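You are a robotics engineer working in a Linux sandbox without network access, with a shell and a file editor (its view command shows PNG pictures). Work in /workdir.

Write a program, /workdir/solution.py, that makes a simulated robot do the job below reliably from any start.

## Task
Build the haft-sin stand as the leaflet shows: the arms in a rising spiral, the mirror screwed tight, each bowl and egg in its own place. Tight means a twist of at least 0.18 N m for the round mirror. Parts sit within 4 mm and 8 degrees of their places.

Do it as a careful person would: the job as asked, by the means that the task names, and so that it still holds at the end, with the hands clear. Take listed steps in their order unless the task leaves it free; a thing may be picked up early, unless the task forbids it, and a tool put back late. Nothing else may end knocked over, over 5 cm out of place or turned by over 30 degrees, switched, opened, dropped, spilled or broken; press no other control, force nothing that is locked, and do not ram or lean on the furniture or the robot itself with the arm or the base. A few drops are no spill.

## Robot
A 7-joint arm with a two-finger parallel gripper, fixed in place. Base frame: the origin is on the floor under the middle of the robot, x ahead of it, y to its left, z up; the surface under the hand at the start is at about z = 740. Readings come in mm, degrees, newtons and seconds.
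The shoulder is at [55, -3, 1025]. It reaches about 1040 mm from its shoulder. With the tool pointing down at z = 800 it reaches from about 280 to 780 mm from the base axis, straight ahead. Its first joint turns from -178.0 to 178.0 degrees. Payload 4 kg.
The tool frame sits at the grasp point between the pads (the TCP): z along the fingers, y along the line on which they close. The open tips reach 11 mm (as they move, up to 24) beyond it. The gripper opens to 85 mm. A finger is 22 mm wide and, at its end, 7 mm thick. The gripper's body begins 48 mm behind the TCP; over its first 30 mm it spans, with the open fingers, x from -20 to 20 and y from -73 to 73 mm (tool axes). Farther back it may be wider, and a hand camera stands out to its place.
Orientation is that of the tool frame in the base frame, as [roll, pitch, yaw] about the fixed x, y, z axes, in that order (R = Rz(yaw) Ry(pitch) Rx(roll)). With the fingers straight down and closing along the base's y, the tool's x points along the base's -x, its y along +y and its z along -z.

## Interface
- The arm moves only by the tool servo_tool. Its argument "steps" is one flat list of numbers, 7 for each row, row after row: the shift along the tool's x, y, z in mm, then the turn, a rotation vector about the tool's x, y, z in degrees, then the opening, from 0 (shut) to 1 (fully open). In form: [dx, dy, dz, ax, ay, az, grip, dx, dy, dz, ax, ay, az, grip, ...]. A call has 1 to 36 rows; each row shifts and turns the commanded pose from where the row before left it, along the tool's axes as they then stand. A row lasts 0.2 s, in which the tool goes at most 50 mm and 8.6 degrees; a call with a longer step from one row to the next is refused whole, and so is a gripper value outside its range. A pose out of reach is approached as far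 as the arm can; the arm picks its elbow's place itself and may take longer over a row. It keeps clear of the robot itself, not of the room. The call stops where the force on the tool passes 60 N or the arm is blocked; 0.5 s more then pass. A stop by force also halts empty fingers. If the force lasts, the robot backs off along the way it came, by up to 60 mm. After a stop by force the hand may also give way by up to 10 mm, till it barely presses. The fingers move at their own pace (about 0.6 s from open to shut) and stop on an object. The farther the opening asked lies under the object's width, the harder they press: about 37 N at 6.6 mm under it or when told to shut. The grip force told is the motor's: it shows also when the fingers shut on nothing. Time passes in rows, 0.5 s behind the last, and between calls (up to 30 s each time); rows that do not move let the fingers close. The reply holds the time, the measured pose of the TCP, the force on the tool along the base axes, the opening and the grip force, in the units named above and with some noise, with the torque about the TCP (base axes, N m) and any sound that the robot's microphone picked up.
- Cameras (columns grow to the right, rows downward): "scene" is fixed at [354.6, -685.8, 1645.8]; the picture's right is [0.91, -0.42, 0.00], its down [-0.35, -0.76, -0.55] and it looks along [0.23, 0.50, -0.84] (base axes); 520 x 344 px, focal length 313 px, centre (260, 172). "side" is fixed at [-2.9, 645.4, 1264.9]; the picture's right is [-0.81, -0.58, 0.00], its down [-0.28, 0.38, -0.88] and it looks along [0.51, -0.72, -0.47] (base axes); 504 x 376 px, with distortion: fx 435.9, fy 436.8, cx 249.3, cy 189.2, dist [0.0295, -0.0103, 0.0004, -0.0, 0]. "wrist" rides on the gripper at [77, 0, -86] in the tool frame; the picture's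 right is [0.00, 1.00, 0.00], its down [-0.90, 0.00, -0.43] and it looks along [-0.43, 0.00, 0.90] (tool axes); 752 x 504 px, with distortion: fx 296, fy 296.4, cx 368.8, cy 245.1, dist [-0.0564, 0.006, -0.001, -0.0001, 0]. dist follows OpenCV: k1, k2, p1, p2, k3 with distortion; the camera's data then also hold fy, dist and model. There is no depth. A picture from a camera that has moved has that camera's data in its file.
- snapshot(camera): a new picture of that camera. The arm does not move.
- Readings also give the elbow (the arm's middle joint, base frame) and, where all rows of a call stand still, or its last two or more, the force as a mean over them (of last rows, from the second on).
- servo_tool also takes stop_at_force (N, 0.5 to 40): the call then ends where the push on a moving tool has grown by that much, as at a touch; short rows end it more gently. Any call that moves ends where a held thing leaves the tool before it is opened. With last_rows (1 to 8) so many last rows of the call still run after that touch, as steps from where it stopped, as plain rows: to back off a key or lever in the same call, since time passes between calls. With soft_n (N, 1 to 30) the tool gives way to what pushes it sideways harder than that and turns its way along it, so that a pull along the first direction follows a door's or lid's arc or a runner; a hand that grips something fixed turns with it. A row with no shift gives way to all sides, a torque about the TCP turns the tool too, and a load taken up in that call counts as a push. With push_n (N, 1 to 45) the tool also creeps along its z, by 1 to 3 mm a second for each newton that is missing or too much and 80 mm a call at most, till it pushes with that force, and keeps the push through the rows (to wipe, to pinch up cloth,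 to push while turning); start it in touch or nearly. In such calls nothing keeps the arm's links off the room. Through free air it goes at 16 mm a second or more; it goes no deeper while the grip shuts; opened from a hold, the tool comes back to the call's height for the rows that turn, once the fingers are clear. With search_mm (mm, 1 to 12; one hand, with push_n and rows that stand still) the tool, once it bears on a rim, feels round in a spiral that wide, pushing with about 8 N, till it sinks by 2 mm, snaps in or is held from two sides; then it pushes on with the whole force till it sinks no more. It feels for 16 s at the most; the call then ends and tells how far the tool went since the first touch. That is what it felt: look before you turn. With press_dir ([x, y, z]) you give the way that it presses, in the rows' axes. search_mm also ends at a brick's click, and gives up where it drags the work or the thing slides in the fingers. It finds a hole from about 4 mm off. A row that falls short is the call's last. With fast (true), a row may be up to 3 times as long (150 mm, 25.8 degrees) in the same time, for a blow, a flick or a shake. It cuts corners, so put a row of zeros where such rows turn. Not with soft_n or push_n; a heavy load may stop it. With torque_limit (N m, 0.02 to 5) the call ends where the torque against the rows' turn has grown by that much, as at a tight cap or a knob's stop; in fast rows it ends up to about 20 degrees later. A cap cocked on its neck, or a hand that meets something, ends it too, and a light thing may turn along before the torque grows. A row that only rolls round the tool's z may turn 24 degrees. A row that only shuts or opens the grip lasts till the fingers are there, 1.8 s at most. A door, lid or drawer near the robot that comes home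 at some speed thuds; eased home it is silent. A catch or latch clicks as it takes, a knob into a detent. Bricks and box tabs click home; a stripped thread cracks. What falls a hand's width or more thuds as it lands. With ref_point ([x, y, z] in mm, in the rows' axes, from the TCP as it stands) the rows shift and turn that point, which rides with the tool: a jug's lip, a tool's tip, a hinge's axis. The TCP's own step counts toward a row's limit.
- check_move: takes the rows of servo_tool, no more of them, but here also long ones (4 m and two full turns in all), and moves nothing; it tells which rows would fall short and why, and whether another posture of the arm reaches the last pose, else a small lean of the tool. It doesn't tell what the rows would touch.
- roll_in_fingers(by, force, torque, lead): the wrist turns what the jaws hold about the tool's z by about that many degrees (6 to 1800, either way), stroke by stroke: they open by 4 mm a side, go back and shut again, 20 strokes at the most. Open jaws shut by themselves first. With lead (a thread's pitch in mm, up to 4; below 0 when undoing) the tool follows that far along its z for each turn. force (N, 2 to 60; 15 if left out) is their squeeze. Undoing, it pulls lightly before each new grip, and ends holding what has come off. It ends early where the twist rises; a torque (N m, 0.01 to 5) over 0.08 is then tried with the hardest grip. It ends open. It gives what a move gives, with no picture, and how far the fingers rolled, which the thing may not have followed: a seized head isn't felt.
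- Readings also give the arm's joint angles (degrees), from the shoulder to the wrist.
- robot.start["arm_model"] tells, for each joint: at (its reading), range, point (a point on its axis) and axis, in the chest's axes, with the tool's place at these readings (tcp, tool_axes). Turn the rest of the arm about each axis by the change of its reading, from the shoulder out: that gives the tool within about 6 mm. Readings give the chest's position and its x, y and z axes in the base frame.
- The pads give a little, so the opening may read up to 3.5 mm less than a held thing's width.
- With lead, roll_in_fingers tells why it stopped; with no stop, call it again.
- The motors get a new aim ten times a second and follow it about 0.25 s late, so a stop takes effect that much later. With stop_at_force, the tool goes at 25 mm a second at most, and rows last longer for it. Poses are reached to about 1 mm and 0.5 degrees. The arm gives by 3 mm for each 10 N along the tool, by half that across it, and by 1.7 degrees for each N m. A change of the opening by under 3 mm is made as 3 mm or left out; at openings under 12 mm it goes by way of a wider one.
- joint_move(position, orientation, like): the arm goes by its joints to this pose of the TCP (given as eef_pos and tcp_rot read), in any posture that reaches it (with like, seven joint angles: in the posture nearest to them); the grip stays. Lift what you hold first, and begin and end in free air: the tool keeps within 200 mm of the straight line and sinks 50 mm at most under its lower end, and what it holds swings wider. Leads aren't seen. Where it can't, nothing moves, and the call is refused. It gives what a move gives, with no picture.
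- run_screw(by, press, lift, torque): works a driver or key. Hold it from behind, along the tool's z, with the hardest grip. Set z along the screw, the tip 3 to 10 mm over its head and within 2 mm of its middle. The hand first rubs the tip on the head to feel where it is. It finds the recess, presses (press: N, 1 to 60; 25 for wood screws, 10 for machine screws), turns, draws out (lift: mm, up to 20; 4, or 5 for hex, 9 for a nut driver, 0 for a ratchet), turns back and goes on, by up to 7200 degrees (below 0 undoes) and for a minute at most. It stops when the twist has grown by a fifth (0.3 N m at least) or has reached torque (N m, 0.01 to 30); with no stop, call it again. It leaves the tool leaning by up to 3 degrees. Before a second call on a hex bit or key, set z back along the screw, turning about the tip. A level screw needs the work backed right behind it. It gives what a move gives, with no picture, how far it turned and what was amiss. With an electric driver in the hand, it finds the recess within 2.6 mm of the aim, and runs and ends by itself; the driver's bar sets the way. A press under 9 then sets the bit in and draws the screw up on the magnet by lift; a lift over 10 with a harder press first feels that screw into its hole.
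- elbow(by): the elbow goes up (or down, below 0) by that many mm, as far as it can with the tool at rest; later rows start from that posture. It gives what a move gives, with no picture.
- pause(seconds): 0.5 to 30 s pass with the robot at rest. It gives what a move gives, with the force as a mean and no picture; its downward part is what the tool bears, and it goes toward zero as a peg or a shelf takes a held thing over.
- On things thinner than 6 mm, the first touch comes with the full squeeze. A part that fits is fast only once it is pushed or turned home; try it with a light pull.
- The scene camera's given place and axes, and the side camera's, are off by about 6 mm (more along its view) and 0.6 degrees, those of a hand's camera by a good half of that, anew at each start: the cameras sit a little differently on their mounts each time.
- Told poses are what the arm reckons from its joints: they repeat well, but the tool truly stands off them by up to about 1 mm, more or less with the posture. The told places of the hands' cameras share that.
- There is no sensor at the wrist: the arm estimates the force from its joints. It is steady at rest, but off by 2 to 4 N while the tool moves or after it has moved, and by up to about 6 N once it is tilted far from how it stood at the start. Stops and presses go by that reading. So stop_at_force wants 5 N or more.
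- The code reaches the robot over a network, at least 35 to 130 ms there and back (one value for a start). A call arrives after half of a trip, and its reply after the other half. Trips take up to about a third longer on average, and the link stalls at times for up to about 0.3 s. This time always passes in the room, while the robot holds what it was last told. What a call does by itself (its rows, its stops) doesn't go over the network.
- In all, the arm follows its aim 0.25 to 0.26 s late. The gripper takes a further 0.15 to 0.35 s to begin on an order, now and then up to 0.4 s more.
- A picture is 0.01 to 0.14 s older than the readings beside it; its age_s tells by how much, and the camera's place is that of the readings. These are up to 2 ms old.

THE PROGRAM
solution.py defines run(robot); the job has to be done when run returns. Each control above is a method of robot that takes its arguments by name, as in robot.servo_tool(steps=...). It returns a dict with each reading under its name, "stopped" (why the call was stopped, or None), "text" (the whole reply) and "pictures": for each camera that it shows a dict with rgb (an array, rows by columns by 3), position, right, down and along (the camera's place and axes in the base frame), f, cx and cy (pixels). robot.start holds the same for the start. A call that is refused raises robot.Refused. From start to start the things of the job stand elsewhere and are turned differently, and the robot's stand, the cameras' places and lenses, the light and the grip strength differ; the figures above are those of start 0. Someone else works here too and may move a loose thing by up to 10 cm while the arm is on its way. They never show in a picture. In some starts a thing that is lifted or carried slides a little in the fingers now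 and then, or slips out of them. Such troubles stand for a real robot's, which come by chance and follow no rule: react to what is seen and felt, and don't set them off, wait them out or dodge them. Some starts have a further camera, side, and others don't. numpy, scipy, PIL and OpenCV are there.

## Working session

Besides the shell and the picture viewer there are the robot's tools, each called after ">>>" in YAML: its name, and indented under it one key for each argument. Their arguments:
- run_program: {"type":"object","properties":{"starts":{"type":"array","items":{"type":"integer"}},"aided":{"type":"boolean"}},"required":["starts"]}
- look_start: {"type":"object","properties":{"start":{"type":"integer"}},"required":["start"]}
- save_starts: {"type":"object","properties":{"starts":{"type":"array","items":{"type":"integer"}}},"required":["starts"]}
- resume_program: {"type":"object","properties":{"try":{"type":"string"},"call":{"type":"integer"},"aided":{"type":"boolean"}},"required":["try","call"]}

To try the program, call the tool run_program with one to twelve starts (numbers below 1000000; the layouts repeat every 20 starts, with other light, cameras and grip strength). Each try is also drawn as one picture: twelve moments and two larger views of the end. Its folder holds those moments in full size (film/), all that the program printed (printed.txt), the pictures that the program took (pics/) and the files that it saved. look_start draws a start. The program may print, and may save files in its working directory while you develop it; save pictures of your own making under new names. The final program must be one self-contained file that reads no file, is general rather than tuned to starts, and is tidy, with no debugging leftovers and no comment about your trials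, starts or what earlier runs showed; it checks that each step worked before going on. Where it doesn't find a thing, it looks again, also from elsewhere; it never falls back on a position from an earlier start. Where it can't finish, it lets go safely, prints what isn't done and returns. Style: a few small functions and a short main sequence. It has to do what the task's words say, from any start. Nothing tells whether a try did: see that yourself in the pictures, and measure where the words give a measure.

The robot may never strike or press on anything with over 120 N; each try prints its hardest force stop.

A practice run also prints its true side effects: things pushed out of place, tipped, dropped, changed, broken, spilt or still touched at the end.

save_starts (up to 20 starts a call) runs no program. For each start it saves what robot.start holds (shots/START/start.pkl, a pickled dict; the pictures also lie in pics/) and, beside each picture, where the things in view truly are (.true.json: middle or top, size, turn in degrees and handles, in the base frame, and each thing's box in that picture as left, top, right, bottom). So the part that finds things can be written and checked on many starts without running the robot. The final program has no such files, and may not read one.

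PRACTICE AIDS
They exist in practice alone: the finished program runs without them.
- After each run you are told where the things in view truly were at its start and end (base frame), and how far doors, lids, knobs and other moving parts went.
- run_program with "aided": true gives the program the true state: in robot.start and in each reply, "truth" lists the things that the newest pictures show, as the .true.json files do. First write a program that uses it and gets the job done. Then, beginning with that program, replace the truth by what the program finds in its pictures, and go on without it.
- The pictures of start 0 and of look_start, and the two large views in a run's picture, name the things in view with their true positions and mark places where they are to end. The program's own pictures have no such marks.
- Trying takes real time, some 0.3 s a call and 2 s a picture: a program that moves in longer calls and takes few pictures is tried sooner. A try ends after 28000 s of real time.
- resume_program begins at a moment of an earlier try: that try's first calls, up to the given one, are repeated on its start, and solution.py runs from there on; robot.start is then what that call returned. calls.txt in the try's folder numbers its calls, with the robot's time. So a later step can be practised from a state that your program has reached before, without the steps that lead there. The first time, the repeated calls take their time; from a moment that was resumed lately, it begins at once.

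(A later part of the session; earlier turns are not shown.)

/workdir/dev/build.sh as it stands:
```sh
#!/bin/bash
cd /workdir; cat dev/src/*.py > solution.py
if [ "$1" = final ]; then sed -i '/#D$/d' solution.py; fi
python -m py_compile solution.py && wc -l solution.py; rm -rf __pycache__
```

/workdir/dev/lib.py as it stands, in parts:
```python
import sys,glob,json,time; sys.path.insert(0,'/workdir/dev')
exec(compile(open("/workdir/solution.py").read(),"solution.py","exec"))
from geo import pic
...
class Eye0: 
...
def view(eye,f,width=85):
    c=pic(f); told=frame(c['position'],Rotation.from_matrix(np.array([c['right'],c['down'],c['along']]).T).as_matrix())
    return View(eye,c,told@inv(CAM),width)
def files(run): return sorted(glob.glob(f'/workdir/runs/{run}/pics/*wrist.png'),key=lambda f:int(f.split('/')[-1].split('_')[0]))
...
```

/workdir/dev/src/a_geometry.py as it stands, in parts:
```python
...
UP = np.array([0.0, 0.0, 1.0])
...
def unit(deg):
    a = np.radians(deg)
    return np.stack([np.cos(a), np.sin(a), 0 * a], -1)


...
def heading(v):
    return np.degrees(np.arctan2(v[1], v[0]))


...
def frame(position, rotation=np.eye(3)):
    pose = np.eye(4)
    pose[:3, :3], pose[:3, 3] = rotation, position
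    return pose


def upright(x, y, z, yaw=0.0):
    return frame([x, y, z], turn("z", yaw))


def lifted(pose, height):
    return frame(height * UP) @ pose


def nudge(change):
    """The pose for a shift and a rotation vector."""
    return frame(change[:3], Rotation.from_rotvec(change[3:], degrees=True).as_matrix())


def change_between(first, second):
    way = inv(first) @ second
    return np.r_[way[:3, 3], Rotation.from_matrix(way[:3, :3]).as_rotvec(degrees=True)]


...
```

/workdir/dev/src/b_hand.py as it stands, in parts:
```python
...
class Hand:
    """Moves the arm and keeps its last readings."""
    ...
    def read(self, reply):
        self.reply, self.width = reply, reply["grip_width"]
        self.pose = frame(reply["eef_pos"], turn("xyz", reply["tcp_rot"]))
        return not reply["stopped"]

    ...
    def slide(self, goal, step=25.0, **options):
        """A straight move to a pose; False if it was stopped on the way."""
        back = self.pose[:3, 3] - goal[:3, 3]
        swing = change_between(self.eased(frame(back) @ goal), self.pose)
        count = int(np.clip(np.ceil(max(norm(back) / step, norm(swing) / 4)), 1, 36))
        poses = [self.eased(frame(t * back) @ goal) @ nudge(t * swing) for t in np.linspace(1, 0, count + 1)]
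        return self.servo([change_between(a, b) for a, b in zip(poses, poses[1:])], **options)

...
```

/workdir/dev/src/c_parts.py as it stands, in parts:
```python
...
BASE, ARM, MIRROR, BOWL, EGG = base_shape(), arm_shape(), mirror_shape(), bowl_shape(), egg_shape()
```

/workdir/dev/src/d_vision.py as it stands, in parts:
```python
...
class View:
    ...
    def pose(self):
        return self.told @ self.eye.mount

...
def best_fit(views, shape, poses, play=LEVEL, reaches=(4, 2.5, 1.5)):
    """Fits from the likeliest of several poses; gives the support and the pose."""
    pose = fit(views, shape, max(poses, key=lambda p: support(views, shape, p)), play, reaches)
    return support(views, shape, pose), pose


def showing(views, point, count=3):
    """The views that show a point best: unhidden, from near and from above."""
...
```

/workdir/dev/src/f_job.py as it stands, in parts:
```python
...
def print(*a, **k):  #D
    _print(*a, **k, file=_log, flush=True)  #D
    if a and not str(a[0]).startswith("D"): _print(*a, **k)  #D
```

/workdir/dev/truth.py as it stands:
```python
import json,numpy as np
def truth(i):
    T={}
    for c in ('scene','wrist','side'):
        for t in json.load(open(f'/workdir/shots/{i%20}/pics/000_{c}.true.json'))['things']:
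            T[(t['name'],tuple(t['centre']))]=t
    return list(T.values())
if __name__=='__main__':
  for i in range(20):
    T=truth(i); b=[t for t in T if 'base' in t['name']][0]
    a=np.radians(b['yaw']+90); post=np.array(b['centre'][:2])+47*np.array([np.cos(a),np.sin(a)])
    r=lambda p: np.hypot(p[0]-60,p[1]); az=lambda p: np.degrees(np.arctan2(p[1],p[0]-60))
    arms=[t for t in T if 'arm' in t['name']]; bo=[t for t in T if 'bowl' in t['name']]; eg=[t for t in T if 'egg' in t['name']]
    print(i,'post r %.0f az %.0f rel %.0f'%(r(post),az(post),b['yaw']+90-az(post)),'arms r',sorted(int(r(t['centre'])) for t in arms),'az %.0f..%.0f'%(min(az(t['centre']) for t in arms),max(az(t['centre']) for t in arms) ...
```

```bash
cd /workdir && for s in 2 5 6; do echo == $s; cut -c1-200 runs/025_start$s/log.txt | grep -v '^D uts\|^D egg\|^D yellow\|^D sprouts\|^D ror\|^D arm 0.*;' | grep -B11 -A4 '^Trouble' | head -70; done
```

```text
== 2
D   grip 9.9 40.6 [-0.4 -0.2 -0.  -0.2 -0.   0.3]
D insert [659.  53. 860. 180. -15.  -6.] 5.4
D   hold 0.73 [ 0.3 -0.1] 0.73 [0.2 0.1 0.3] 9.9
D   base 124 0.72 [-1.   0.1  0.1]
D   hover [-0.2 -0.  -0.  -0.1  0.1 -0.1]
D   lower 17.5 [  3.8  -0.5 -17.1   0.1  -0.   -0.1] [-3.0, -4.8, 1.3] True
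D   search None
D   lower 15.7 [  3.3  -0.2 -15.4   0.4   1.2  -0.3] [-1.8, -1.4, -0.8] True
D   search None
D   lower 11.9 [  1.9  -0.7 -11.8   0.2   1.5  -0.7] [-0.6, -0.7, 0.7] True
D   search None
Trouble: an arm does not go home
D time 654.1 [453.4 526.8 867.2] 9.9
D   lower 22.1 [  6.3  -0.5 -21.2  -0.1  -0.1   0.5] [0.5, -0.8, 0.3] True
D base 0.74 [ 1.4  1.2  0.   0.   0.  -0.5]
D pick an arm 5.2 [722.  84. 774. 180. -15. -38.]
== 5
D   mirror 0.56 [ 0.5 -1.4 -0.4] z, lag, facing [874.5  32.8  -9.3]
D   base 1270 0.82 [ 0.5  1.6 -0.8]
D arm 0.65 [-0.1 -0.2  0.  -0.   0.   0.3]
D arm 0.7 [-0.3 -0.1  0.   0.  -0.3  0. ]
D arm 0.75 [-0.2  0.3  0.  -0.  -0.  -0.7]
D arm 0.74 [-0.  -0.2  0.   0.  -0.3 -1. ]
D arm 0.74 [ 0.1  0.6  0.  -0.  -0.1 -2.2]
D arm 0.84 [-0.1  0.4  0.   0.  -0.1 -2.9]
D arm 0.73 [-0.1  0.4  0.   0.   0.1 -3. ]
D pick sprouts 1.1 [585.  26. 787. 180.   0. 164.]
D   locate 0.51 [-0.5 -0.3 -0. ]
Trouble: a move was stopped (stopped in row 20: the force on the tool changed by as much as was asked; the commanded pose now lies on the row's line, as far along as the tool got)
D time 1595.0 [588.3 254.7 795.7] 66.3
D base 0.68 [ 0.  -0.5  0.   0.   0.   0. ]
D pick sprouts 0.8 [ 542.   22.  787.  180.    0. -152.]
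D   locate 0.55 [-0.1  0.2 -0. ]
--
D   locate 0.72 [ 0.7  0.6 -0. ]
D   locate 0.66 [-0.4  0.  -0. ]
D   grip 56.0 41.8 [ 0.2  0.7  0.2  0.3 -0.1  0.1]
D insert [776.  54. 879. 180. -18.  34.] 21.6
D   hold 0.6 [0.7 0.8] 0.64 [-2.8  1.6  6. ] 56.0
D   base 62 0.78 [-3.3 -0.   0. ]
D   hover [-1.2 -1.1  1.9 -0.1  0.  -0.4]
D   lower 6.1 [ 2.1 -0.5 -5.7 -0.2  0.4 -0.5] [1.6, 0.2, 1.2] True
D   search stopped in row 3: it sank and bears again, or is held from two sides; the commanded pose is now the measured one
D   lower -2.5 [-0.9  0.1  2.4  0.1  0.2 -0.1] [1.1, -0.6, 2.3] True
D   placed 0.76 [-2.4  3.8  0.   0.   0.  -0. ]
Trouble: apple does not sit in its place
D time 2032.5 [512.1 631.2 937.1] 65.5
D base 0.62 [ 3.3 -0.2  0.   0.   0.  -0. ]
D ple 0.79 [654.1 312.2   0. ]; D ple 0.69 [531.3 319.5   0. ]; D ple 0.38 [574.8 644.    0. ]; 
D apple 38; D sumac 22; D coins 8; 
D ple 0.8 [654.5 312.3   0. ]; D ple 0.51 [525.9 322.9   0. ]; 
D sumac 7; D coins 7; 
D ple 0.8 [654.5 312.3   0. ]; D ple 0.51 [525.9 322.9   0. ]; 
D sumac 7; D coins 6; 
Trouble: apple is not to be seen
D time 2195.1 [ 204.  -394.8 1079.9] 75.6
D base 0.61 [ 0.1 -0.1  0.   0.   0.   0. ]
D ple 0.8 [654.2 312.2   0. ]; D ple 0.7 [531.7 319.1   0. ]; D ple 0.39 [865.5 525.5   0. ]; 
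D apple 37; D sumac 21; D coins 10; 
D ple 0.81 [654.4 312.1   0. ]; D ple 0.6 [527.5 320.4   0. ]; 
D sumac 7; D coins 9; 
D ple 0.81 [654.4 312.1   0. ]; D ple 0.6 [527.5 320.4   0. ]; 
D sumac 7; D coins 9; 
Trouble: apple is not to be seen
D time 2379.8 [  59.9  419.9 1081. ] 85.1
D base 0.61 [0.  0.1 0.  0.  0.  0. ]
D ple 0.79 [653.7 312.5   0. ]; D ple 0.71 [531.7 319.7   0. ]; D ple 0.38 [865.3 526.7   0. ]; 
D apple 38; D sumac 21; D coins 9; 
D ple 0.81 [653.8 312.5   0. ]; D ple 0.48 [527.6 325.7   0. ]; 
D sumac 6; D coins 8; 
D ple 0.81 [653.8 312.5   0. ]; D ple 0.48 [527.6 325.7   0. ]; 
D sumac 6; D coins 8; 
Trouble: apple is not to be seen
D time 2567.2 [ 204.  -394.6 1079.4] 85.1
Not done: apple is not to be seen. Not in place: apple, sumac, coins, yellow egg, blue egg, red egg, pink egg
== 6
D   mirror 0.61 [ 0.5 -0.5 -0.1] z, lag, facing [874.   31.9  13.1]
D   base 1126 0.87 [ 0.4  0.7 -0.4]
D arm 0.68 [-0.1 -0.1  0.   0.  -0.2  0.7]
D arm 0.76 [-0.4  0.   0.  -0.  -0.5  0.7]
D arm 0.8 [-0.2  0.4  0.  -0.  -0.2  0.5]
D arm 0.78 [ 0.1  0.2  0.  -0.  -0.   0.5]
D arm 0.84 [-0.3  0.1  0.   0.  -0.1 -0.6]
D arm 0.82 [-0.4  0.4  0.  -0.  -0.2 -0.9]
D arm 0.79 [-0.   0.3  0.  -0.   0.1 -0.1]
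D pick sprouts 0.7 [ 567.   17.  787.  180.    0. -127.]
D   locate -0.0 [0. 0. 0.]
Trouble: sprouts is not where it was
D time 1396.1 [602.4 165.9 872. ] 85.0
D base 0.67 [ 0.1 -0.2  0.   0.   0.   0. ]
D pick sprouts 4.2 [492.  15. 787. 180.   0. -15.]
D   locate 0.57 [2.2 0.5 0. ]
--
D   locate 0.87 [ 0.2  0.  -0. ]
D   grip 33.9 43.0 [-0.2 -0.2 -0.5  0.1 -0.4 -0.1]
D insert [ 482.   48.  795.  180.    6. -130.] 12.7
D   hold 0.82 [0.9 1.2] 0.81 [-0.4 -2.2 -2.9] 33.9
D   base 313 0.77 [-0.6  0.2 -0. ]
D   hover [-0.1  0.3  0.2 -0.1 -0.   0.4]
D   lower 0.1 [ 0.2 -0.  -0.1 -0.1 -0.1  0.4] [-0.4, -3.3, 3.2] True
D   placed 0.81 [-1.2 -0.4  0.   0.   0.  -0. ]
D pick red egg 2.3 [ 462.    3.  789.  180.    6. -103.]
D   locate 0.54 [-4.8  1.1 -0. ]
D   locate 0.4 [-0.6 -0.4 -0. ]
Trouble: red egg is not where it was
D time 2193.4 [522.7  29.3 790.1] 44.1
D base 0.47 [ 0.9 -0.8  0.   0.   0.   0.1]
D red egg 4; D pink egg 1; 
D pick red egg 2.3 [ 462.    3.  789.  180.    6. -103.]
```

```bash
cd /workdir && awk '$2>1380 && $2<1400' runs/025_start6/calls.txt; awk '$2>2170 && $2<2196' runs/025_start6/calls.txt; ls runs/025_start6/pics | wc -l; ls runs/025_start6/pics | tr '\n' ' ' | sed 's/_wrist//g; s/[0-9]*.json//g' | cut -c1-1500; cat dev/crop.py
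```

```text
694 1383.7 s servo_tool
695 1385.5 s joint_move
696 1388.1 s joint_move
697 1395.0 s servo_tool
698 1396.1 s pause
699 1396.2 s snapshot
700 1397.2 s servo_tool
701 1399.0 s servo_tool
1030 2171.4 s servo_tool
1031 2173.5 s servo_tool
1032 2176.1 s joint_move
1033 2178.0 s joint_move
1034 2184.1 s servo_tool
1035 2185.2 s pause
1036 2185.3 s snapshot
1037 2186.8 s servo_tool
1038 2187.7 s servo_tool
1039 2192.3 s servo_tool
1040 2193.4 s pause
1041 2193.6 s snapshot
1042 2194.9 s servo_tool
260
000_scene 000_scene.png 000_side 000_side.png  000.png  009.png  013.png  017.png  020.png  024.png  028.png  031.png  035.png  039.png  045.png  053.png  063.png  075.png  084.png  093.png  099.png  1001.png  1006.png  1019.png  1026.png  1037.png  1042.png  1053.png  1061.png  1072.png  1077.png  1087.png  1094.png  109.png  1101.png  1106.png  1115.png  1118.png  1121.png  1124.png  1127.png  1130.png  1133.png  1136.png  1140.png  1151.png  1156.png  115.png  1167.png  1176.png  1186.png  1191.png  1202.png  1209.png  1216.png  1219.png  124.png  136.png  147.png  152.png  166.png  177.png  191.png  196.png  205.png  215.png  222.png  228.png  236.png  246.png  253.png  259.png  274.png  284.png  299.png  304.png  317.png  325.png  335.png  340.png  347.png  356.png  366.png  371.png  380.png  408.png  444.png  480.png  516.png  552.png  588.png  624.png  660.png  722.png  730.png  736.png  742.png  748.png  754.png  766.png  769.png  772.png  775.png  778.png  781.png  784.png  787.png  791.png  800.png  805.png  815.png  822.png  828.png  834.png  846.png  853.png  863.png  869.png  882.png  889.png  904.png  909.png  917.png  924.png  931.png  936.png  950.png  957.png  970.png  975.png  983.png  991.png 
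import sys;sys.path.insert(0,'/workdir/dev')
from geo import *
def crop(f,P,half,out=480,gain=1.0):
    c=pic(f) if isinstance(f,str) else f
    uv=proj(c,P)[0]; s=out/(2*half)
    M=np.array([[s,0,out/2-s*uv[0]],[0,s,out/2-s*uv[1]]])
    im=cv2.warpAffine(c['rgb'],M,(out,out),flags=cv2.INTER_CUBIC)
    return np.clip(im*gain,0,255).astype(np.uint8)
def grid(ims,cols,name='/workdir/dev/a.png'):
    ims=list(ims)
    while len(ims)%cols: ims.append(ims[0]*0)
    Image.fromarray(np.vstack([np.hstack(ims[k:k+cols]) for k in range(0,len(ims),cols)])).save(name)
```

```bash
cd /workdir/dev && cat > mont.py <<'EOF'
import sys; from PIL import Image
# mont.py cols scale files...
cols=int(sys.argv[1]); sc=float(sys.argv[2]); ims=[Image.open(f).convert('RGB') for f in sys.argv[3:]]
ims=[i.resize((int(i.width*sc),int(i.height*sc)),Image.LANCZOS) for i in ims]
w=max(i.width for i in ims); h=max(i.height for i in ims)
o=Image.new('RGB',(w*cols,h*((len(ims)+cols-1)//cols)))
for k,i in enumerate(ims): o.paste(i,(w*(k%cols),h*(k//cols)))
o.save('/workdir/dev/a.png')
EOF
P=../runs/025_start6/pics; python mont.py 2 1 $P/766_wrist.png $P/1151_wrist.png $P/1156_wrist.png $P/800_wrist.png; grep -n "snapshot" ../runs/025_start6/calls.txt | awk '{print $1,$2}' | tr '\n' ' ' | cut -c1-200; ls $P | grep -c png;  grep -c snapshot ../runs/025_start6/calls.txt; ls $P | grep png | sort -n | awk 'NR>3{print NR-3, $0}' > /tmp/a; grep snapshot ../runs/025_start6/calls.txt | awk '{print $1,$2}' | paste /tmp/a - | awk '$3==699||$3==1036||$3==1041'
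```

```text
7:7 18.5 10:10 22.7 13:13 26.8 16:16 30.9 19:19 35.0 22:22 39.1 25:25 43.1 28:28 47.2 31:31 50.9 36:36 84.4 42:42 96.0 50:50 111.3 59:59 131.4 67:67 145.4 74:74 156.9 79:79 166.8 87:87 216.4 92:92 224
130
127
61 754_wrist.png	699 1396.2
107 1101_wrist.png	1036 2185.3
108 1106_wrist.png	1041 2193.6
```

```bash
cd /workdir/dev && P=../runs/025_start6/pics; python mont.py 2 1 $P/754_wrist.png $P/1101_wrist.png $P/1106_wrist.png $P/800_wrist.png; cat $P/754_wrist.json
```

```text
{"position": [576.7, 93.1, 957.8], "right": [-0.9401, 0.3409, 0.0011], "down": [0.3082, 0.8486, 0.4298], "along": [0.1456, 0.4045, -0.9029], "f": 296.0, "cx": 368.8, "cy": 245.1, "fy": 296.4, "dist": [-0.0564, 0.006, -0.001, -0.0001, 0], "model": "radial", "age_s": 0.046}
```

View /workdir/dev/a.png

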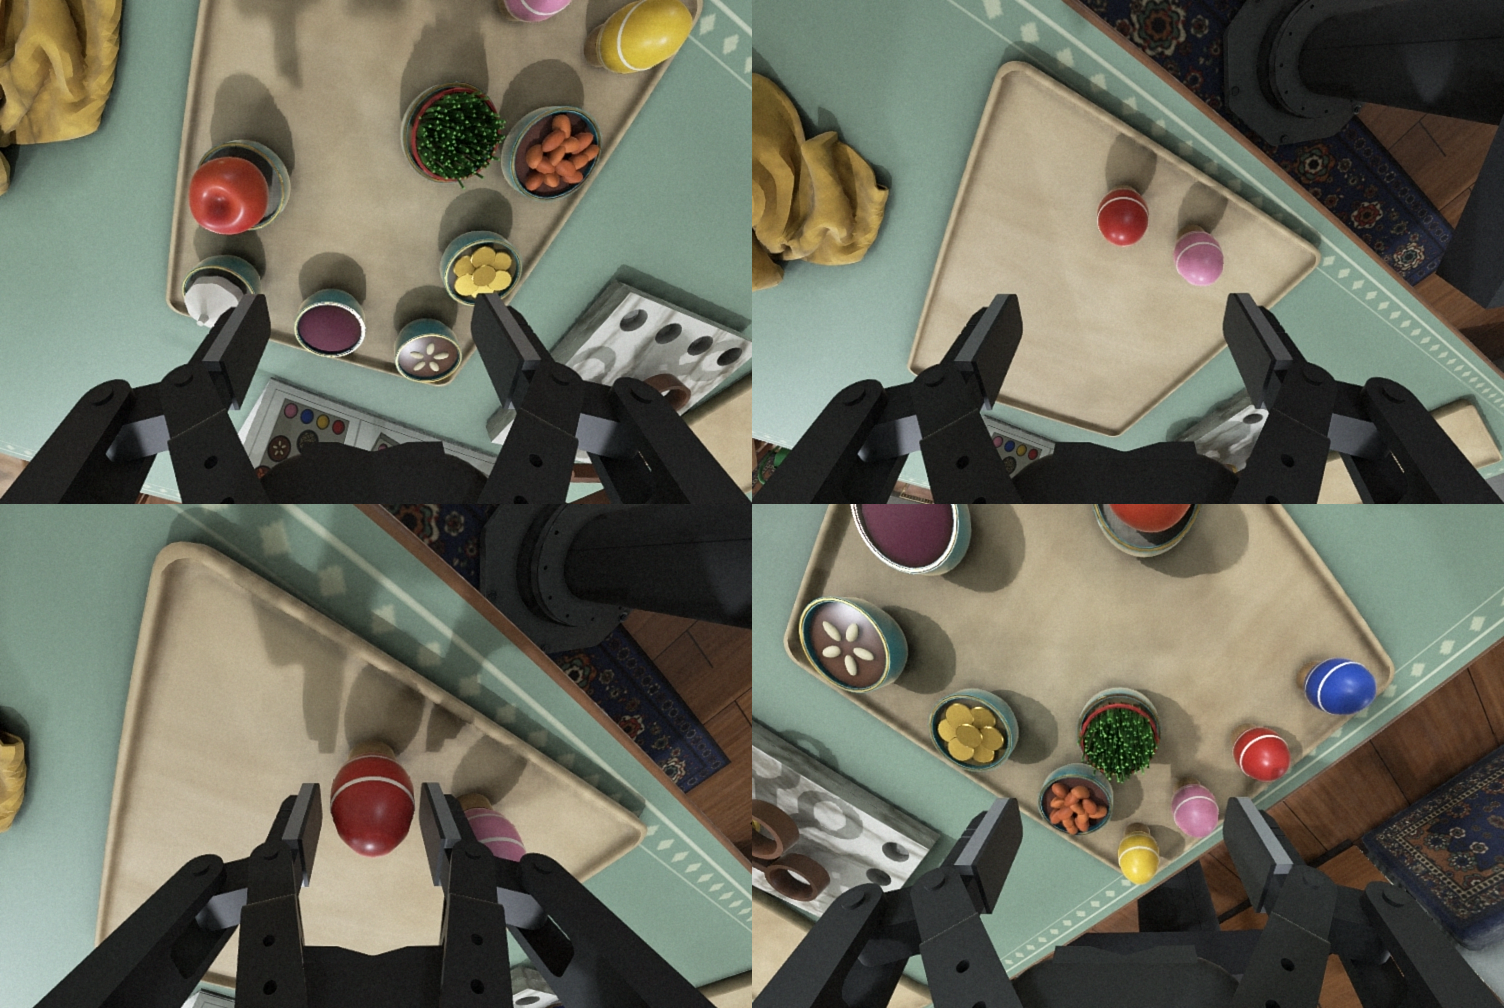

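```bash
cd /workdir/dev && cat > snaps.py <<'EOF'
import sys,glob
# snaps.py run t0 t1 -> files of snapshots in the time range
run=sys.argv[1]; t0,t1=map(float,sys.argv[2:4])
F=sorted(glob.glob(f'/workdir/runs/{run}/pics/*wrist.png'),key=lambda f:int(f.split('/')[-1].split('_')[0]))[1:]
T=[float(l.split()[1]) for l in open(f'/workdir/runs/{run}/calls.txt') if 'snapshot' in l]
print(*[f for f,t in zip(F,T) if t0<=t<=t1])
EOF
awk '($2>195 && $2<225) || ($2>455 && $2<530)|| ($2>765 && $2<830)' ../runs/025_start3/calls.txt | tr '\n' ';'; python snaps.py 025_start3 470 530;  python snaps.py 025_start3 770 830; ls ../runs/025_start3/film
```

```text
86 196.1 s joint_move;87 202.6 s servo_tool;88 203.7 s pause;89 203.7 s snapshot;90 205.2 s servo_tool;91 205.9 s servo_tool;92 210.4 s servo_tool;93 211.5 s pause;94 211.5 s snapshot;95 212.6 s servo_tool;96 213.9 s servo_tool;97 216.5 s servo_tool;98 218.5 s joint_move;99 220.8 s joint_move;100 221.8 s servo_tool;101 222.5 s servo_tool;102 223.6 s servo_tool;103 224.7 s joint_move;203 457.3 s servo_tool;204 459.0 s joint_move;205 460.6 s joint_move;206 464.6 s servo_tool;207 465.7 s pause;208 465.7 s snapshot;209 467.4 s servo_tool;210 468.2 s servo_tool;211 475.7 s servo_tool;212 479.7 s servo_tool;213 489.4 s servo_tool;214 491.5 s servo_tool;215 508.8 s servo_tool;216 511.1 s servo_tool;217 528.0 s servo_tool;218 529.9 s servo_tool;319 769.5 s servo_tool;320 770.6 s pause;321 770.6 s snapshot;322 772.1 s servo_tool;323 772.8 s servo_tool;324 777.4 s servo_tool;325 778.4 s pause;326 778.5 s snapshot;327 779.4 s servo_tool;328 780.7 s servo_tool;329 783.3 s servo_tool;330 784.9 s joint_move;331 786.4 s joint_move;332 790.5 s servo_tool;333 791.5 s pause;334 791.5 s snapshot;335 792.5 s servo_tool;336 793.3 s servo_tool;337 798.8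 s servo_tool;338 802.1 s servo_tool;339 804.2 s servo_tool;340 811.1 s servo_tool;341 813.1 s servo_tool;342 827.8 s servo_tool;343 829.6 s servo_tool;
/workdir/runs/025_start3/pics/368_wrist.png /workdir/runs/025_start3/pics/373_wrist.png /workdir/runs/025_start3/pics/381_wrist.png
00_0s.png
01_28s.png
02_87s.png
03_114s.png
04_146s.png
05_214s.png
06_333s.png
07_451s.png
08_573s.png
09_752s.png
10_1058s.png
11_1215s.png
```

```bash
cd /workdir/dev && python mont.py 2 1 $(python snaps.py 025_start3 460 470) $(python snaps.py 025_start3 790 795) $(python snaps.py 025_start3 1000 1215 | awk '{print $(NF-1), $NF}')
```

```text
(no output)
```

View /workdir/dev/a.png

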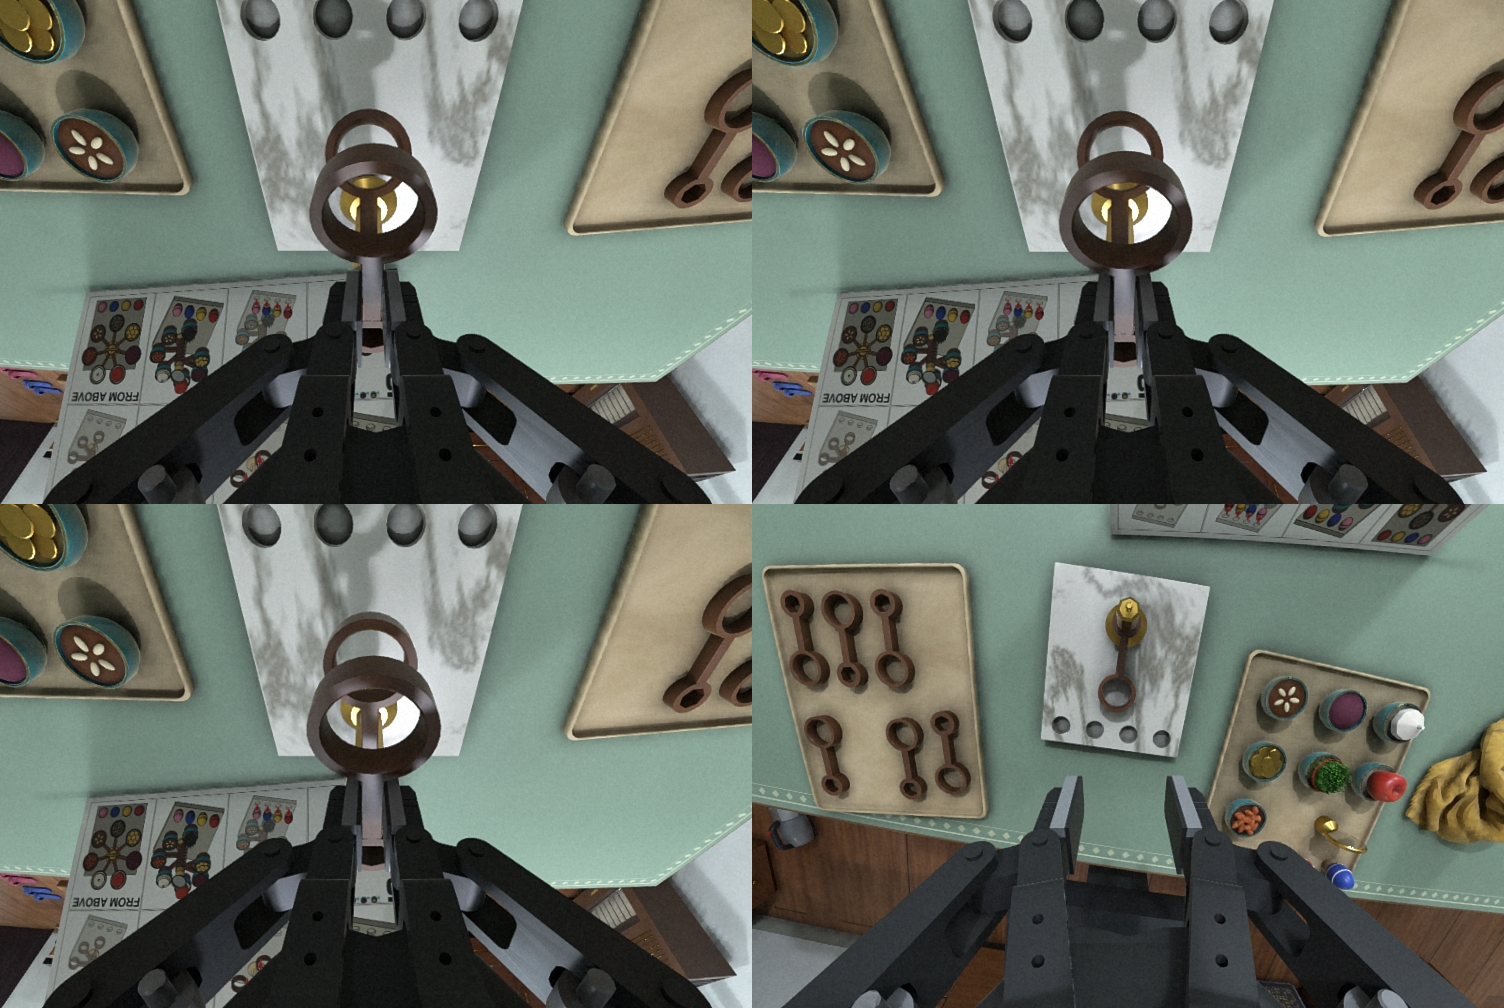

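```bash
cd /workdir && awk '($2>575 && $2<675)' runs/025_start2/calls.txt | tr '\n' ';'; cat > solution.py <<'EOF'
import numpy as np
def run(robot):
    r=robot.pause(seconds=1); print(r['eef_pos'],r['tcp_rot'],r['ft_force'],r['ft_torque'],r['grip_width'])
    s=robot.snapshot(camera='wrist')
    for t in s['truth']:
        if 'arm' in t['name'] and t['centre'][2]>760: print({k:v for k,v in t.items() if k!='box'})
    robot.snapshot(camera='scene')
    try: robot.snapshot(camera='side')
    except Exception as e: print(e)
EOF
```

```text
240 575.1 s joint_move;241 577.0 s joint_move;242 581.0 s servo_tool;243 582.1 s pause;244 582.1 s snapshot;245 583.2 s servo_tool;246 584.0 s servo_tool;247 591.6 s servo_tool;248 596.8 s servo_tool;249 614.0 s servo_tool;250 616.5 s servo_tool;251 633.6 s servo_tool;252 636.8 s servo_tool;253 654.1 s servo_tool;254 655.9 s servo_tool;255 657.6 s joint_move;256 659.5 s joint_move;257 668.7 s servo_tool;258 671.6 s servo_tool;259 672.8 s servo_tool;260 674.6 s servo_tool;
```

>>> resume_program:
  try: "025_start3"
  call: 337
  aided: true

```text
start 3: the program ran to its end; ended at 732 s after 4 calls; force stops 0; side effects: haftsin arm3 is still touched; picture: runs/026_start3/film.png
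truly, at the start (base frame, mm): marble base middle [569.0, 92.0, 814.0], turned -88.0 degrees; ring arm middle [382.0, 438.0, 753.0], turned -172.0 degrees; ring arm middle [388.0, 375.0, 753.0], turned 8.0 degrees; ring arm middle [400.0, 313.0, 753.0], turned -172.0 degrees; ring arm middle [370.0, 500.0, 753.0], turned 8.0 degrees; ring arm middle [535.0, 524.0, 753.0], turned -172.0 degrees; ring arm middle [542.0, 461.0, 753.0], turned 8.0 degrees; ring arm middle [553.0, 398.0, 753.0], turned -172.0 degrees; small bowl of garlic middle [568.0, -298.0, 776.0], turned -90.0 degrees; small bowl of wheat sprouts middle [480.0, -211.0, 774.0], turned -90.0 degrees; small bowl of samanu pudding middle [569.0, -125.0, 762.0], turned -90.0 degrees; small bowl of senjed berries middle [393.0, -124.0, 766.0], turned -90.0 degrees; small bowl of apple middle [480.0, -298.0, 776.0], turned -90.0 degrees; small bowl of sumac middle [568.0, -212.0, 766.0], turned -90.0 degrees; small bowl of coins middle [481.0, -125.0, 764.0], turned -90.0 degrees; red painted egg middle [320.0, -242.0, 773.0], turned -90.0 degrees
truly, at the end (base frame, mm): marble base middle [569.0, 92.0, 814.0], turned -88.0 degrees; ring arm middle [576.0, 92.0, 860.0], turned -178.0 degrees; ring arm middle [388.0, 375.0, 753.0], turned 8.0 degrees; ring arm middle [572.0, 93.0, 874.0], turned -178.0 degrees; ring arm middle [370.0, 500.0, 753.0], turned 8.0 degrees; ring arm middle [535.0, 524.0, 753.0], turned -172.0 degrees; ring arm middle [542.0, 461.0, 753.0], turned 8.0 degrees; ring arm middle [553.0, 398.0, 753.0], turned -172.0 degrees; small bowl of garlic middle [568.0, -298.0, 776.0], turned -90.0 degrees; small bowl of wheat sprouts middle [480.0, -211.0, 774.0], turned -90.0 degrees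; small bowl of samanu pudding middle [569.0, -125.0, 762.0], turned -90.0 degrees; small bowl of senjed berries middle [393.0, -124.0, 766.0], turned -90.0 degrees; small bowl of apple middle [480.0, -298.0, 776.0], turned -90.0 degrees; small bowl of sumac middle [568.0, -212.0, 766.0], turned -90.0 degrees; small bowl of coins middle [481.0, -125.0, 764.0], turned -90.0 degrees; red painted egg middle [320.0, -242.0, 773.0], turned -90.0 degrees
[569.5, 91.6, 895.6] [179.9, 15.7, -178.2] [2.7, -1.6, 8.7] [0.22, -0.04, 0.2] 10.0
{'name': 'ring arm', 'centre': [576.0, 92.0, 860.0], 'size': [124.0, 47.0, 14.0], 'yaw': -178.0, 'tilt': 6, 'foot_top_z': [847.0, 874.0]}
{'name': 'ring arm', 'centre': [572.0, 93.0, 874.0], 'size': [124.0, 47.0, 14.0], 'yaw': -178.0, 'tilt': 6, 'foot_top_z': [861.0, 888.0]}
```

```bash
cd /workdir/dev && ./build.sh >/dev/null && sed -i 's#exec(compile(open("/workdir/solution.py").read(),"solution.py","exec"))#exec(compile("".join(l for f in sorted(glob.glob("/workdir/dev/src/*.py")) for l in open(f) if not (l.startswith(("_log","_print","def print","    _print","    if a and not")))),"solution.py","exec"))#' lib.py && cat >> lib.py <<'EOF'
def snaps(run,t0,t1):
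    T=[float(l.split()[1]) for l in open(f'/workdir/runs/{run}/calls.txt') if 'snapshot' in l]
    return [f for f,t in zip(files(run)[1:],T) if t0<=t<=t1]
def logged(run):
    import re
    l=[l for l in open(f'/workdir/runs/{run}/log.txt') if 'calibrated' in l][0]
    a=[float(v) for v in re.findall(r'-?\d+\.\d*',l)]
    return upright(a[0],a[1],740,a[2]),Eye0(a[3:9])
EOF
cat > v11.py <<'EOF'
from lib import *
B,e=logged('025_start3')
for t0,t1 in (225,265),(530,580),(830,880),(1175,1216):
    V=[view(e,f) for f in snaps('025_start3',t0,t1)]
    V=showing(V,B[:3,3]+[0,0,60],3)
    if not V: continue
    s,p=best_fit(V,ARM,[B@upright(0,0,z)@nudge([0,0,0,0,t,0]) for z in range(36,135,2) for t in (0,3,6)],(1,1,3,2,3,2))
    print(t0,len(V),s,change_between(B,p))
EOF
OMP_NUM_THREADS=1 python v11.py
```

```text
225 3 0.3447655790328324 [ -0.16  -0.23 114.61   0.48   9.02  -0.47]
530 3 0.32642549386846226 [ -0.05   0.48 114.26   3.15   8.06  -1.1 ]
830 2 0.6722868768758714 [ -0.4    0.39 104.79   0.53   2.32  -0.94]
1175 2 0.6173558617351468 [-0.25 -0.78 35.83 -0.85  2.96  0.06]
```

```bash
cd /workdir && cat > solution.py <<'EOF'
import numpy as np
from scipy.spatial.transform import Rotation
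def run(robot):
    r=robot.pause(seconds=1); print(r['eef_pos'],r['tcp_rot'],r['ft_force'],r['ft_torque'],r['grip_width'])
    R=Rotation.from_euler('xyz',r['tcp_rot'],degrees=True).as_matrix()
    d=R.T@[0,0,-1.]
    for k in range(16):
        r=robot.servo_tool(steps=([*d,0,0,0,0]*4))
        print(r['eef_pos'],r['tcp_rot'],r['ft_force'],r['ft_torque'])
        if r['ft_force'][2]>16: break
    s=robot.snapshot(camera='wrist')
    for t in s['truth']:
        if 'arm' in t['name'] and t['centre'][2]>760: print({k:v for k,v in t.items() if k!='box'})
EOF
```

```text
(no output)
```

>>> resume_program:
  try: "025_start2"
  call: 246
  aided: true

```text
start 2: the program ran to its end; ended at 606 s after 18 calls; force stops 0; side effects: haftsin arm5 is still touched; picture: runs/027_start2/film.png
truly, at the start (base frame, mm): marble base middle [381.0, 480.0, 814.0], turned -69.0 degrees; ring arm middle [29.0, 612.0, 753.0], turned -136.0 degrees; ring arm middle [70.0, 565.0, 753.0], turned 44.0 degrees; ring arm middle [116.0, 521.0, 753.0], turned -136.0 degrees; ring arm middle [-17.0, 657.0, 753.0], turned 44.0 degrees; ring arm middle [104.0, 771.0, 753.0], turned -136.0 degrees; ring arm middle [146.0, 724.0, 753.0], turned 44.0 degrees; ring arm middle [191.0, 680.0, 753.0], turned -136.0 degrees; small bowl of garlic middle [663.0, 214.0, 776.0], turned -44.0 degrees; small bowl of wheat sprouts middle [540.0, 211.0, 774.0], turned -44.0 degrees; small bowl of samanu pudding middle [540.0, 335.0, 762.0], turned -44.0 degrees; small bowl of senjed berries middle [417.0, 209.0, 766.0], turned -44.0 degrees; small bowl of apple middle [602.0, 151.0, 776.0], turned -44.0 degrees; small bowl of sumac middle [602.0, 274.0, 766.0], turned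 -44.0 degrees; small bowl of coins middle [478.0, 272.0, 764.0], turned -44.0 degrees; red painted egg middle [451.0, 75.0, 773.0], turned -44.0 degrees
truly, at the end (base frame, mm): marble base middle [381.0, 480.0, 814.0], turned -69.0 degrees; ring arm middle [29.0, 612.0, 753.0], turned -136.0 degrees; ring arm middle [471.0, 495.0, 825.0], turned -4.0 degrees; ring arm middle [116.0, 521.0, 753.0], turned -136.0 degrees; ring arm middle [453.0, 463.0, 811.0], turned -55.0 degrees; ring arm middle [387.0, 482.0, 783.0], turned -158.0 degrees; ring arm middle [458.0, 530.0, 839.0], turned 47.0 degrees; ring arm middle [415.0, 457.0, 797.0], turned -107.0 degrees; small bowl of garlic middle [663.0, 214.0, 776.0], turned -44.0 degrees; small bowl of wheat sprouts middle [540.0, 211.0, 774.0], turned -44.0 degrees; small bowl of samanu pudding middle [540.0, 335.0, 762.0], turned -44.0 degrees; small bowl of senjed berries middle [417.0, 209.0, 766.0], turned -44.0 degrees; small bowl of apple middle [602.0, 151.0, 776.0], turned -44.0 degrees; small bowl of sumac middle [602.0, 274.0, 766.0], turned -44.0 degrees; small bowl of coins middle [478.0, 272.0, 764.0], turned -44.0 degrees; red painted egg middle [451.0, 75.0, 773.0], turned -44.0 degrees
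[455.9, 528.1, 923.1] [-179.8, -15.2, 47.2] [0.0, -0.8, -1.6] [0.21, 0.04, 0.04] 9.9
[455.9, 528.5, 918.2] [-179.8, -15.2, 47.2] [-0.3, -0.4, -0.3] [0.07, -0.08, 0.05]
[456.0, 528.1, 914.3] [-179.8, -15.2, 46.7] [-0.7, -0.6, 0.3] [-0.05, -0.14, 0.26]
[455.6, 528.4, 910.6] [-179.8, -15.2, 46.7] [-0.1, -0.2, -0.1] [-0.03, -0.08, 0.31]
[455.7, 528.3, 905.8] [-179.8, -15.2, 46.7] [0.4, -0.7, -0.8] [0.13, 0.01, 0.31]
[455.7, 528.1, 902.0] [-179.8, -15.2, 46.7] [-0.4, -1.0, -0.4] [0.16, -0.15, 0.28]
[454.8, 527.5, 898.0] [-179.8, -15.2, 46.7] [0.1, -2.0, -0.6] [0.4, -0.05, 0.21]
[455.3, 527.7, 893.5] [-179.8, -15.2, 46.7] [0.0, -0.6, -0.8] [0.21, -0.12, 0.2]
[455.1, 527.8, 889.4] [-179.8, -15.2, 46.7] [-0.3, -0.8, -0.5] [0.22, -0.14, 0.28]
[455.2, 527.8, 884.8] [-179.8, -15.2, 46.7] [-0.8, -0.5, -0.5] [0.13, -0.17, 0.15]
[454.8, 528.1, 880.9] [-179.9, -15.2, 46.8] [-0.2, -1.1, -0.2] [0.16, 0.01, 0.34]
[454.9, 527.7, 877.7] [-179.8, -15.3, 46.7] [1.1, 1.4, -0.3] [0.13, 0.05, 0.3]
[455.0, 527.6, 873.0] [-179.8, -15.3, 46.7] [0.4, 2.3, -1.1] [0.17, -0.12, 0.19]
[454.9, 527.6, 870.0] [-179.8, -15.3, 46.7] [0.3, 2.1, 0.3] [0.18, -0.1, 0.14]
[454.7, 527.6, 865.9] [-179.8, -15.3, 46.7] [2.8, 2.4, 2.2] [0.19, 0.11, 0.34]
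[454.8, 527.6, 861.9] [-179.8, -15.3, 46.7] [3.0, 2.7, 1.9] [0.07, 0.09, 0.3]
[454.6, 527.8, 860.2] [-179.8, -15.2, 46.7] [3.1, 1.5, 4.5] [0.05, 0.28, 0.35]
{'name': 'ring arm', 'centre': [471.0, 495.0, 825.0], 'size': [124.0, 47.0, 14.0], 'yaw': -4.0, 'tilt': 0, 'foot_top_z': [818.0, 832.0]}
{'name': 'ring arm', 'centre': [453.0, 463.0, 811.0], 'size': [124.0, 47.0, 14.0], 'yaw': -55.0, 'tilt': 0, 'foot_top_z': [803.0, 818.0]}
{'name': 'ring arm', 'centre': [387.0, 482.0, 783.0], 'size': [124.0, 47.0, 14.0], 'yaw': -158.0, 'tilt': 0, 'foot_top_z': [776.0, 790.0]}
{'name': 'ring arm', 'centre': [458.0, 530.0, 839.0], 'size': [124.0, 47.0, 14.0], 'yaw': 47.0, 'tilt': 0, 'foot_top_z': [832.0, 846.0]}
{'name': 'ring arm', 'centre': [415.0, 457.0, 797.0], 'size': [124.0, 47.0, 14.0], 'yaw': -107.0, 'tilt': 0, 'foot_top_z': [789.0, 804.0]}
```

```bash
cd /workdir && cat > solution.py <<'EOF'
import numpy as np
from scipy.spatial.transform import Rotation
def show(robot):
    s=robot.snapshot(camera='wrist')
    for t in s['truth']:
        if 'arm' in t['name'] and t['centre'][2]>830: print({k:v for k,v in t.items() if k!='box'})
def run(robot):
    r=robot.pause(seconds=1); print(r['eef_pos'],r['tcp_rot'],r['ft_force'],r['ft_torque'],r['grip_width'])
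    R=Rotation.from_euler('xyz',r['tcp_rot'],degrees=True).as_matrix()
    d=R.T@[0,0,-1.]
    show(robot)
    for k in range(8):
        r=robot.servo_tool(steps=([*d,0,0,0,0]*2))
        print(r['eef_pos'],r['tcp_rot'],r['ft_force'],r['ft_torque'])
        if r['ft_force'][2]>16: break
    show(robot)
EOF
```

```text
(no output)
```

>>> resume_program:
  try: "025_start2"
  call: 248
  aided: true

```text
start 2: the program ran to its end; ended at 604 s after 11 calls; force stops 0; side effects: haftsin arm5 is still touched; picture: runs/028_start2/film.png
truly, at the start (base frame, mm): marble base middle [381.0, 480.0, 814.0], turned -69.0 degrees; ring arm middle [29.0, 612.0, 753.0], turned -136.0 degrees; ring arm middle [70.0, 565.0, 753.0], turned 44.0 degrees; ring arm middle [116.0, 521.0, 753.0], turned -136.0 degrees; ring arm middle [-17.0, 657.0, 753.0], turned 44.0 degrees; ring arm middle [104.0, 771.0, 753.0], turned -136.0 degrees; ring arm middle [146.0, 724.0, 753.0], turned 44.0 degrees; ring arm middle [191.0, 680.0, 753.0], turned -136.0 degrees; small bowl of garlic middle [663.0, 214.0, 776.0], turned -44.0 degrees; small bowl of wheat sprouts middle [540.0, 211.0, 774.0], turned -44.0 degrees; small bowl of samanu pudding middle [540.0, 335.0, 762.0], turned -44.0 degrees; small bowl of senjed berries middle [417.0, 209.0, 766.0], turned -44.0 degrees; small bowl of apple middle [602.0, 151.0, 776.0], turned -44.0 degrees; small bowl of sumac middle [602.0, 274.0, 766.0], turned -44.0 degrees; small bowl of coins middle [478.0, 272.0, 764.0], turned -44.0 degrees; red painted egg middle [451.0, 75.0, 773.0], turned -44.0 degrees
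truly, at the end (base frame, mm): marble base middle [381.0, 480.0, 814.0], turned -69.0 degrees; ring arm middle [29.0, 612.0, 753.0], turned -136.0 degrees; ring arm middle [471.0, 495.0, 824.0], turned -4.0 degrees; ring arm middle [116.0, 521.0, 753.0], turned -136.0 degrees; ring arm middle [453.0, 463.0, 811.0], turned -55.0 degrees; ring arm middle [387.0, 482.0, 783.0], turned -158.0 degrees; ring arm middle [458.0, 531.0, 838.0], turned 47.0 degrees; ring arm middle [415.0, 457.0, 797.0], turned -107.0 degrees; small bowl of garlic middle [663.0, 214.0, 776.0], turned -44.0 degrees; small bowl of wheat sprouts middle [540.0, 211.0, 774.0], turned -44.0 degrees; small bowl of samanu pudding middle [540.0, 335.0, 762.0], turned -44.0 degrees; small bowl of senjed berries middle [417.0, 209.0, 766.0], turned -44.0 degrees; small bowl of apple middle [602.0, 151.0, 776.0], turned -44.0 degrees; small bowl of sumac middle [602.0, 274.0, 766.0], turned -44.0 degrees; small bowl of coins middle [478.0, 272.0, 764.0], turned -44.0 degrees; red painted egg middle [451.0, 75.0, 773.0], turned -44.0 degrees
[455.4, 528.3, 870.2] [-179.9, -15.2, 46.8] [-1.1, -1.2, -0.2] [0.21, -0.17, 0.12] 9.9
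{'name': 'ring arm', 'centre': [458.0, 530.0, 849.0], 'size': [124.0, 47.0, 14.0], 'yaw': 47.0, 'tilt': 0, 'foot_top_z': [842.0, 856.0]}
[455.4, 528.5, 867.6] [-179.8, -15.2, 46.7] [-0.7, -0.6, -0.8] [0.19, -0.15, 0.22]
[455.1, 528.4, 865.1] [-179.8, -15.2, 46.7] [-0.6, -0.5, -0.6] [0.04, -0.18, 0.19]
[455.5, 528.5, 863.3] [-179.8, -15.2, 46.7] [-0.9, -0.7, -1.2] [0.06, -0.19, 0.17]
[455.3, 528.4, 861.1] [-179.8, -15.2, 46.7] [-0.5, 0.5, -0.8] [-0.05, -0.09, 0.19]
[455.1, 528.6, 859.9] [-179.8, -15.2, 46.7] [-0.7, -0.2, 1.6] [-0.02, -0.02, 0.19]
[455.2, 528.6, 859.8] [-179.8, -15.1, 46.8] [-1.3, -0.7, 4.5] [-0.12, -0.02, 0.18]
[455.2, 528.6, 859.7] [-179.8, -15.0, 46.8] [-1.6, -1.7, 7.2] [-0.2, 0.1, 0.2]
[455.2, 528.6, 859.4] [-179.8, -15.1, 46.8] [-2.2, -2.5, 9.6] [-0.2, 0.11, 0.21]
{'name': 'ring arm', 'centre': [458.0, 531.0, 838.0], 'size': [124.0, 47.0, 14.0], 'yaw': 47.0, 'tilt': 1, 'foot_top_z': [831.0, 846.0]}
```

```bash
cd /workdir && cat runs/028_start2/calls.txt | sed -n '243,250p'; ls runs/025_start2/film; python - <<'EOF'
import subprocess
EOF
grep -n "D arm 0.*;" runs/025_start2/log.txt | cut -c1-300
```

```text
243 582.1 s pause
244 582.1 s snapshot
245 583.2 s servo_tool
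246 582.1 s servo_tool
247 589.7 s servo_tool
248 594.6 s servo_tool
249 596.2 s pause
250 596.3 s snapshot
00_0s.png
01_73s.png
02_114s.png
03_213s.png
04_348s.png
05_543s.png
06_814s.png
07_1111s.png
08_1372s.png
09_1695s.png
10_1989s.png
11_2352s.png
3:D arm 0.69 [ 135.6  803.1 -136.4]; D arm 0.69 [-48.7 627.5  43.7]; D arm 0.69 [ 222.5  711.2 -136.4]; D arm 0.67 [  60.1  643.9 -136.4]; D arm 0.66 [ 38.6 536.   43.6]; D arm 0.64 [ 147.3  552.2 -136.4]; D arm 0.6 [114.2 695.   43.4]; 
67:D arm 0.69 [ 147.6  552.2 -136.4]; D arm 0.67 [  60.1  643.8 -136.4]; D arm 0.65 [108.6 690.5  46. ]; 
73:D arm 0.68 [ 147.2  552.3 -136.3]; D arm 0.67 [108.2 690.7  46.1]; D arm 0.66 [  59.8  643.5 -136.5]; 
```

>>> resume_program:
  try: "025_start2"
  call: 253
  aided: true

```text
start 2: the program ran to its end; ended at 657 s after 7 calls; force stops 0; side effects: haftsin arm5 is still touched; picture: runs/029_start2/film.png
truly, at the start (base frame, mm): marble base middle [381.0, 480.0, 814.0], turned -69.0 degrees; ring arm middle [29.0, 612.0, 753.0], turned -136.0 degrees; ring arm middle [70.0, 565.0, 753.0], turned 44.0 degrees; ring arm middle [116.0, 521.0, 753.0], turned -136.0 degrees; ring arm middle [-17.0, 657.0, 753.0], turned 44.0 degrees; ring arm middle [104.0, 771.0, 753.0], turned -136.0 degrees; ring arm middle [146.0, 724.0, 753.0], turned 44.0 degrees; ring arm middle [191.0, 680.0, 753.0], turned -136.0 degrees; small bowl of garlic middle [663.0, 214.0, 776.0], turned -44.0 degrees; small bowl of wheat sprouts middle [540.0, 211.0, 774.0], turned -44.0 degrees; small bowl of samanu pudding middle [540.0, 335.0, 762.0], turned -44.0 degrees; small bowl of senjed berries middle [417.0, 209.0, 766.0], turned -44.0 degrees; small bowl of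 apple middle [602.0, 151.0, 776.0], turned -44.0 degrees; small bowl of sumac middle [602.0, 274.0, 766.0], turned -44.0 degrees; small bowl of coins middle [478.0, 272.0, 764.0], turned -44.0 degrees; red painted egg middle [451.0, 75.0, 773.0], turned -44.0 degrees
truly, at the end (base frame, mm): marble base middle [381.0, 480.0, 814.0], turned -69.0 degrees; ring arm middle [29.0, 612.0, 753.0], turned -136.0 degrees; ring arm middle [471.0, 495.0, 823.0], turned -5.0 degrees; ring arm middle [116.0, 521.0, 753.0], turned -136.0 degrees; ring arm middle [452.0, 462.0, 811.0], turned -56.0 degrees; ring arm middle [387.0, 483.0, 783.0], turned -159.0 degrees; ring arm middle [459.0, 528.0, 836.0], turned 44.0 degrees; ring arm middle [415.0, 457.0, 797.0], turned -108.0 degrees; small bowl of garlic middle [663.0, 214.0, 776.0], turned -44.0 degrees; small bowl of wheat sprouts middle [540.0, 211.0, 774.0], turned -44.0 degrees; small bowl of samanu pudding middle [540.0, 335.0, 762.0], turned -44.0 degrees; small bowl of senjed berries middle [417.0, 209.0, 766.0], turned -44.0 degrees; small bowl of apple middle [602.0, 151.0, 776.0], turned -44.0 degrees; small bowl of sumac middle [602.0, 274.0, 766.0], turned -44.0 degrees; small bowl of coins middle [478.0, 272.0, 764.0], turned -44.0 degrees; red painted egg middle [451.0, 75.0, 773.0], turned -44.0 degrees
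[456.8, 526.0, 857.2] [-179.3, -17.6, 43.1] [-0.2, -0.1, 7.6] [0.19, -0.18, 0.23] 9.9
{'name': 'ring arm', 'centre': [460.0, 528.0, 837.0], 'size': [124.0, 47.0, 14.0], 'yaw': 43.0, 'tilt': 2, 'foot_top_z': [828.0, 847.0]}
[456.8, 526.1, 857.1] [-179.3, -17.5, 43.1] [-1.1, -1.1, 10.3] [0.1, -0.13, 0.23]
[456.8, 526.1, 856.9] [-179.3, -17.5, 43.1] [-1.6, -2.0, 12.8] [0.05, -0.08, 0.25]
[456.5, 526.4, 856.2] [-179.3, -17.6, 43.2] [-2.4, -2.9, 15.3] [0.07, -0.1, 0.29]
[456.4, 526.4, 855.9] [-179.4, -17.7, 43.3] [-2.6, -3.3, 16.4] [0.06, -0.1, 0.32]
{'name': 'ring arm', 'centre': [459.0, 528.0, 836.0], 'size': [124.0, 47.0, 14.0], 'yaw': 44.0, 'tilt': 4, 'foot_top_z': [825.0, 847.0]}
```

```bash
cd /workdir && cat dev/src/a_geometry.py dev/src/b_hand.py > solution.py && cat >> solution.py <<'EOF'
import pickle
def mkhand(robot):
    h=Hand.__new__(Hand); h.robot=robot; h.opening=0; h.upper,h.fore,h.wrist=420.8,314.5,309.5; h.shoulder=np.array([60,0,1024.8]); h.read(robot.start); return h
def run(robot):
    np.set_printoptions(precision=1,suppress=True)
    h=mkhand(robot); top=h.pose.copy(); d=unit(heading(top[:,0])); s=np.cross(UP,d)
    for step in (1,3):
      for off in (0*d,d,-d,s,-s,2*d,-2*d):
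        T=frame(off)@top
        h.slide(T,2); h.slide(T,2)
        out=[]
        for k in range(8):
            z=h.pose[2,3]
            ok=h.slide(lifted(T,max(z-34,848)-T[2,3]),step,stop_at_force=9)
            if not ok:
                out.append((round(h.pose[2,3]-859.9,1),h.reply['ft_force']))
                if h.pose[2,3]<863: break
        t=[t for t in robot.snapshot(camera='wrist')['truth'] if 'arm' in t['name'] and t['centre'][2]>830]
        h.slide(lifted(T,-25),4);  h.slide(T,4)
        u=[t for t in robot.snapshot(camera='wrist')['truth'] if 'arm' in t['name'] and t['centre'][2]>830]
        print(step,off@d,off@s,out,[(a['centre'],a['tilt']) for a in t+u])
EOF
```

```text
(no output)
```

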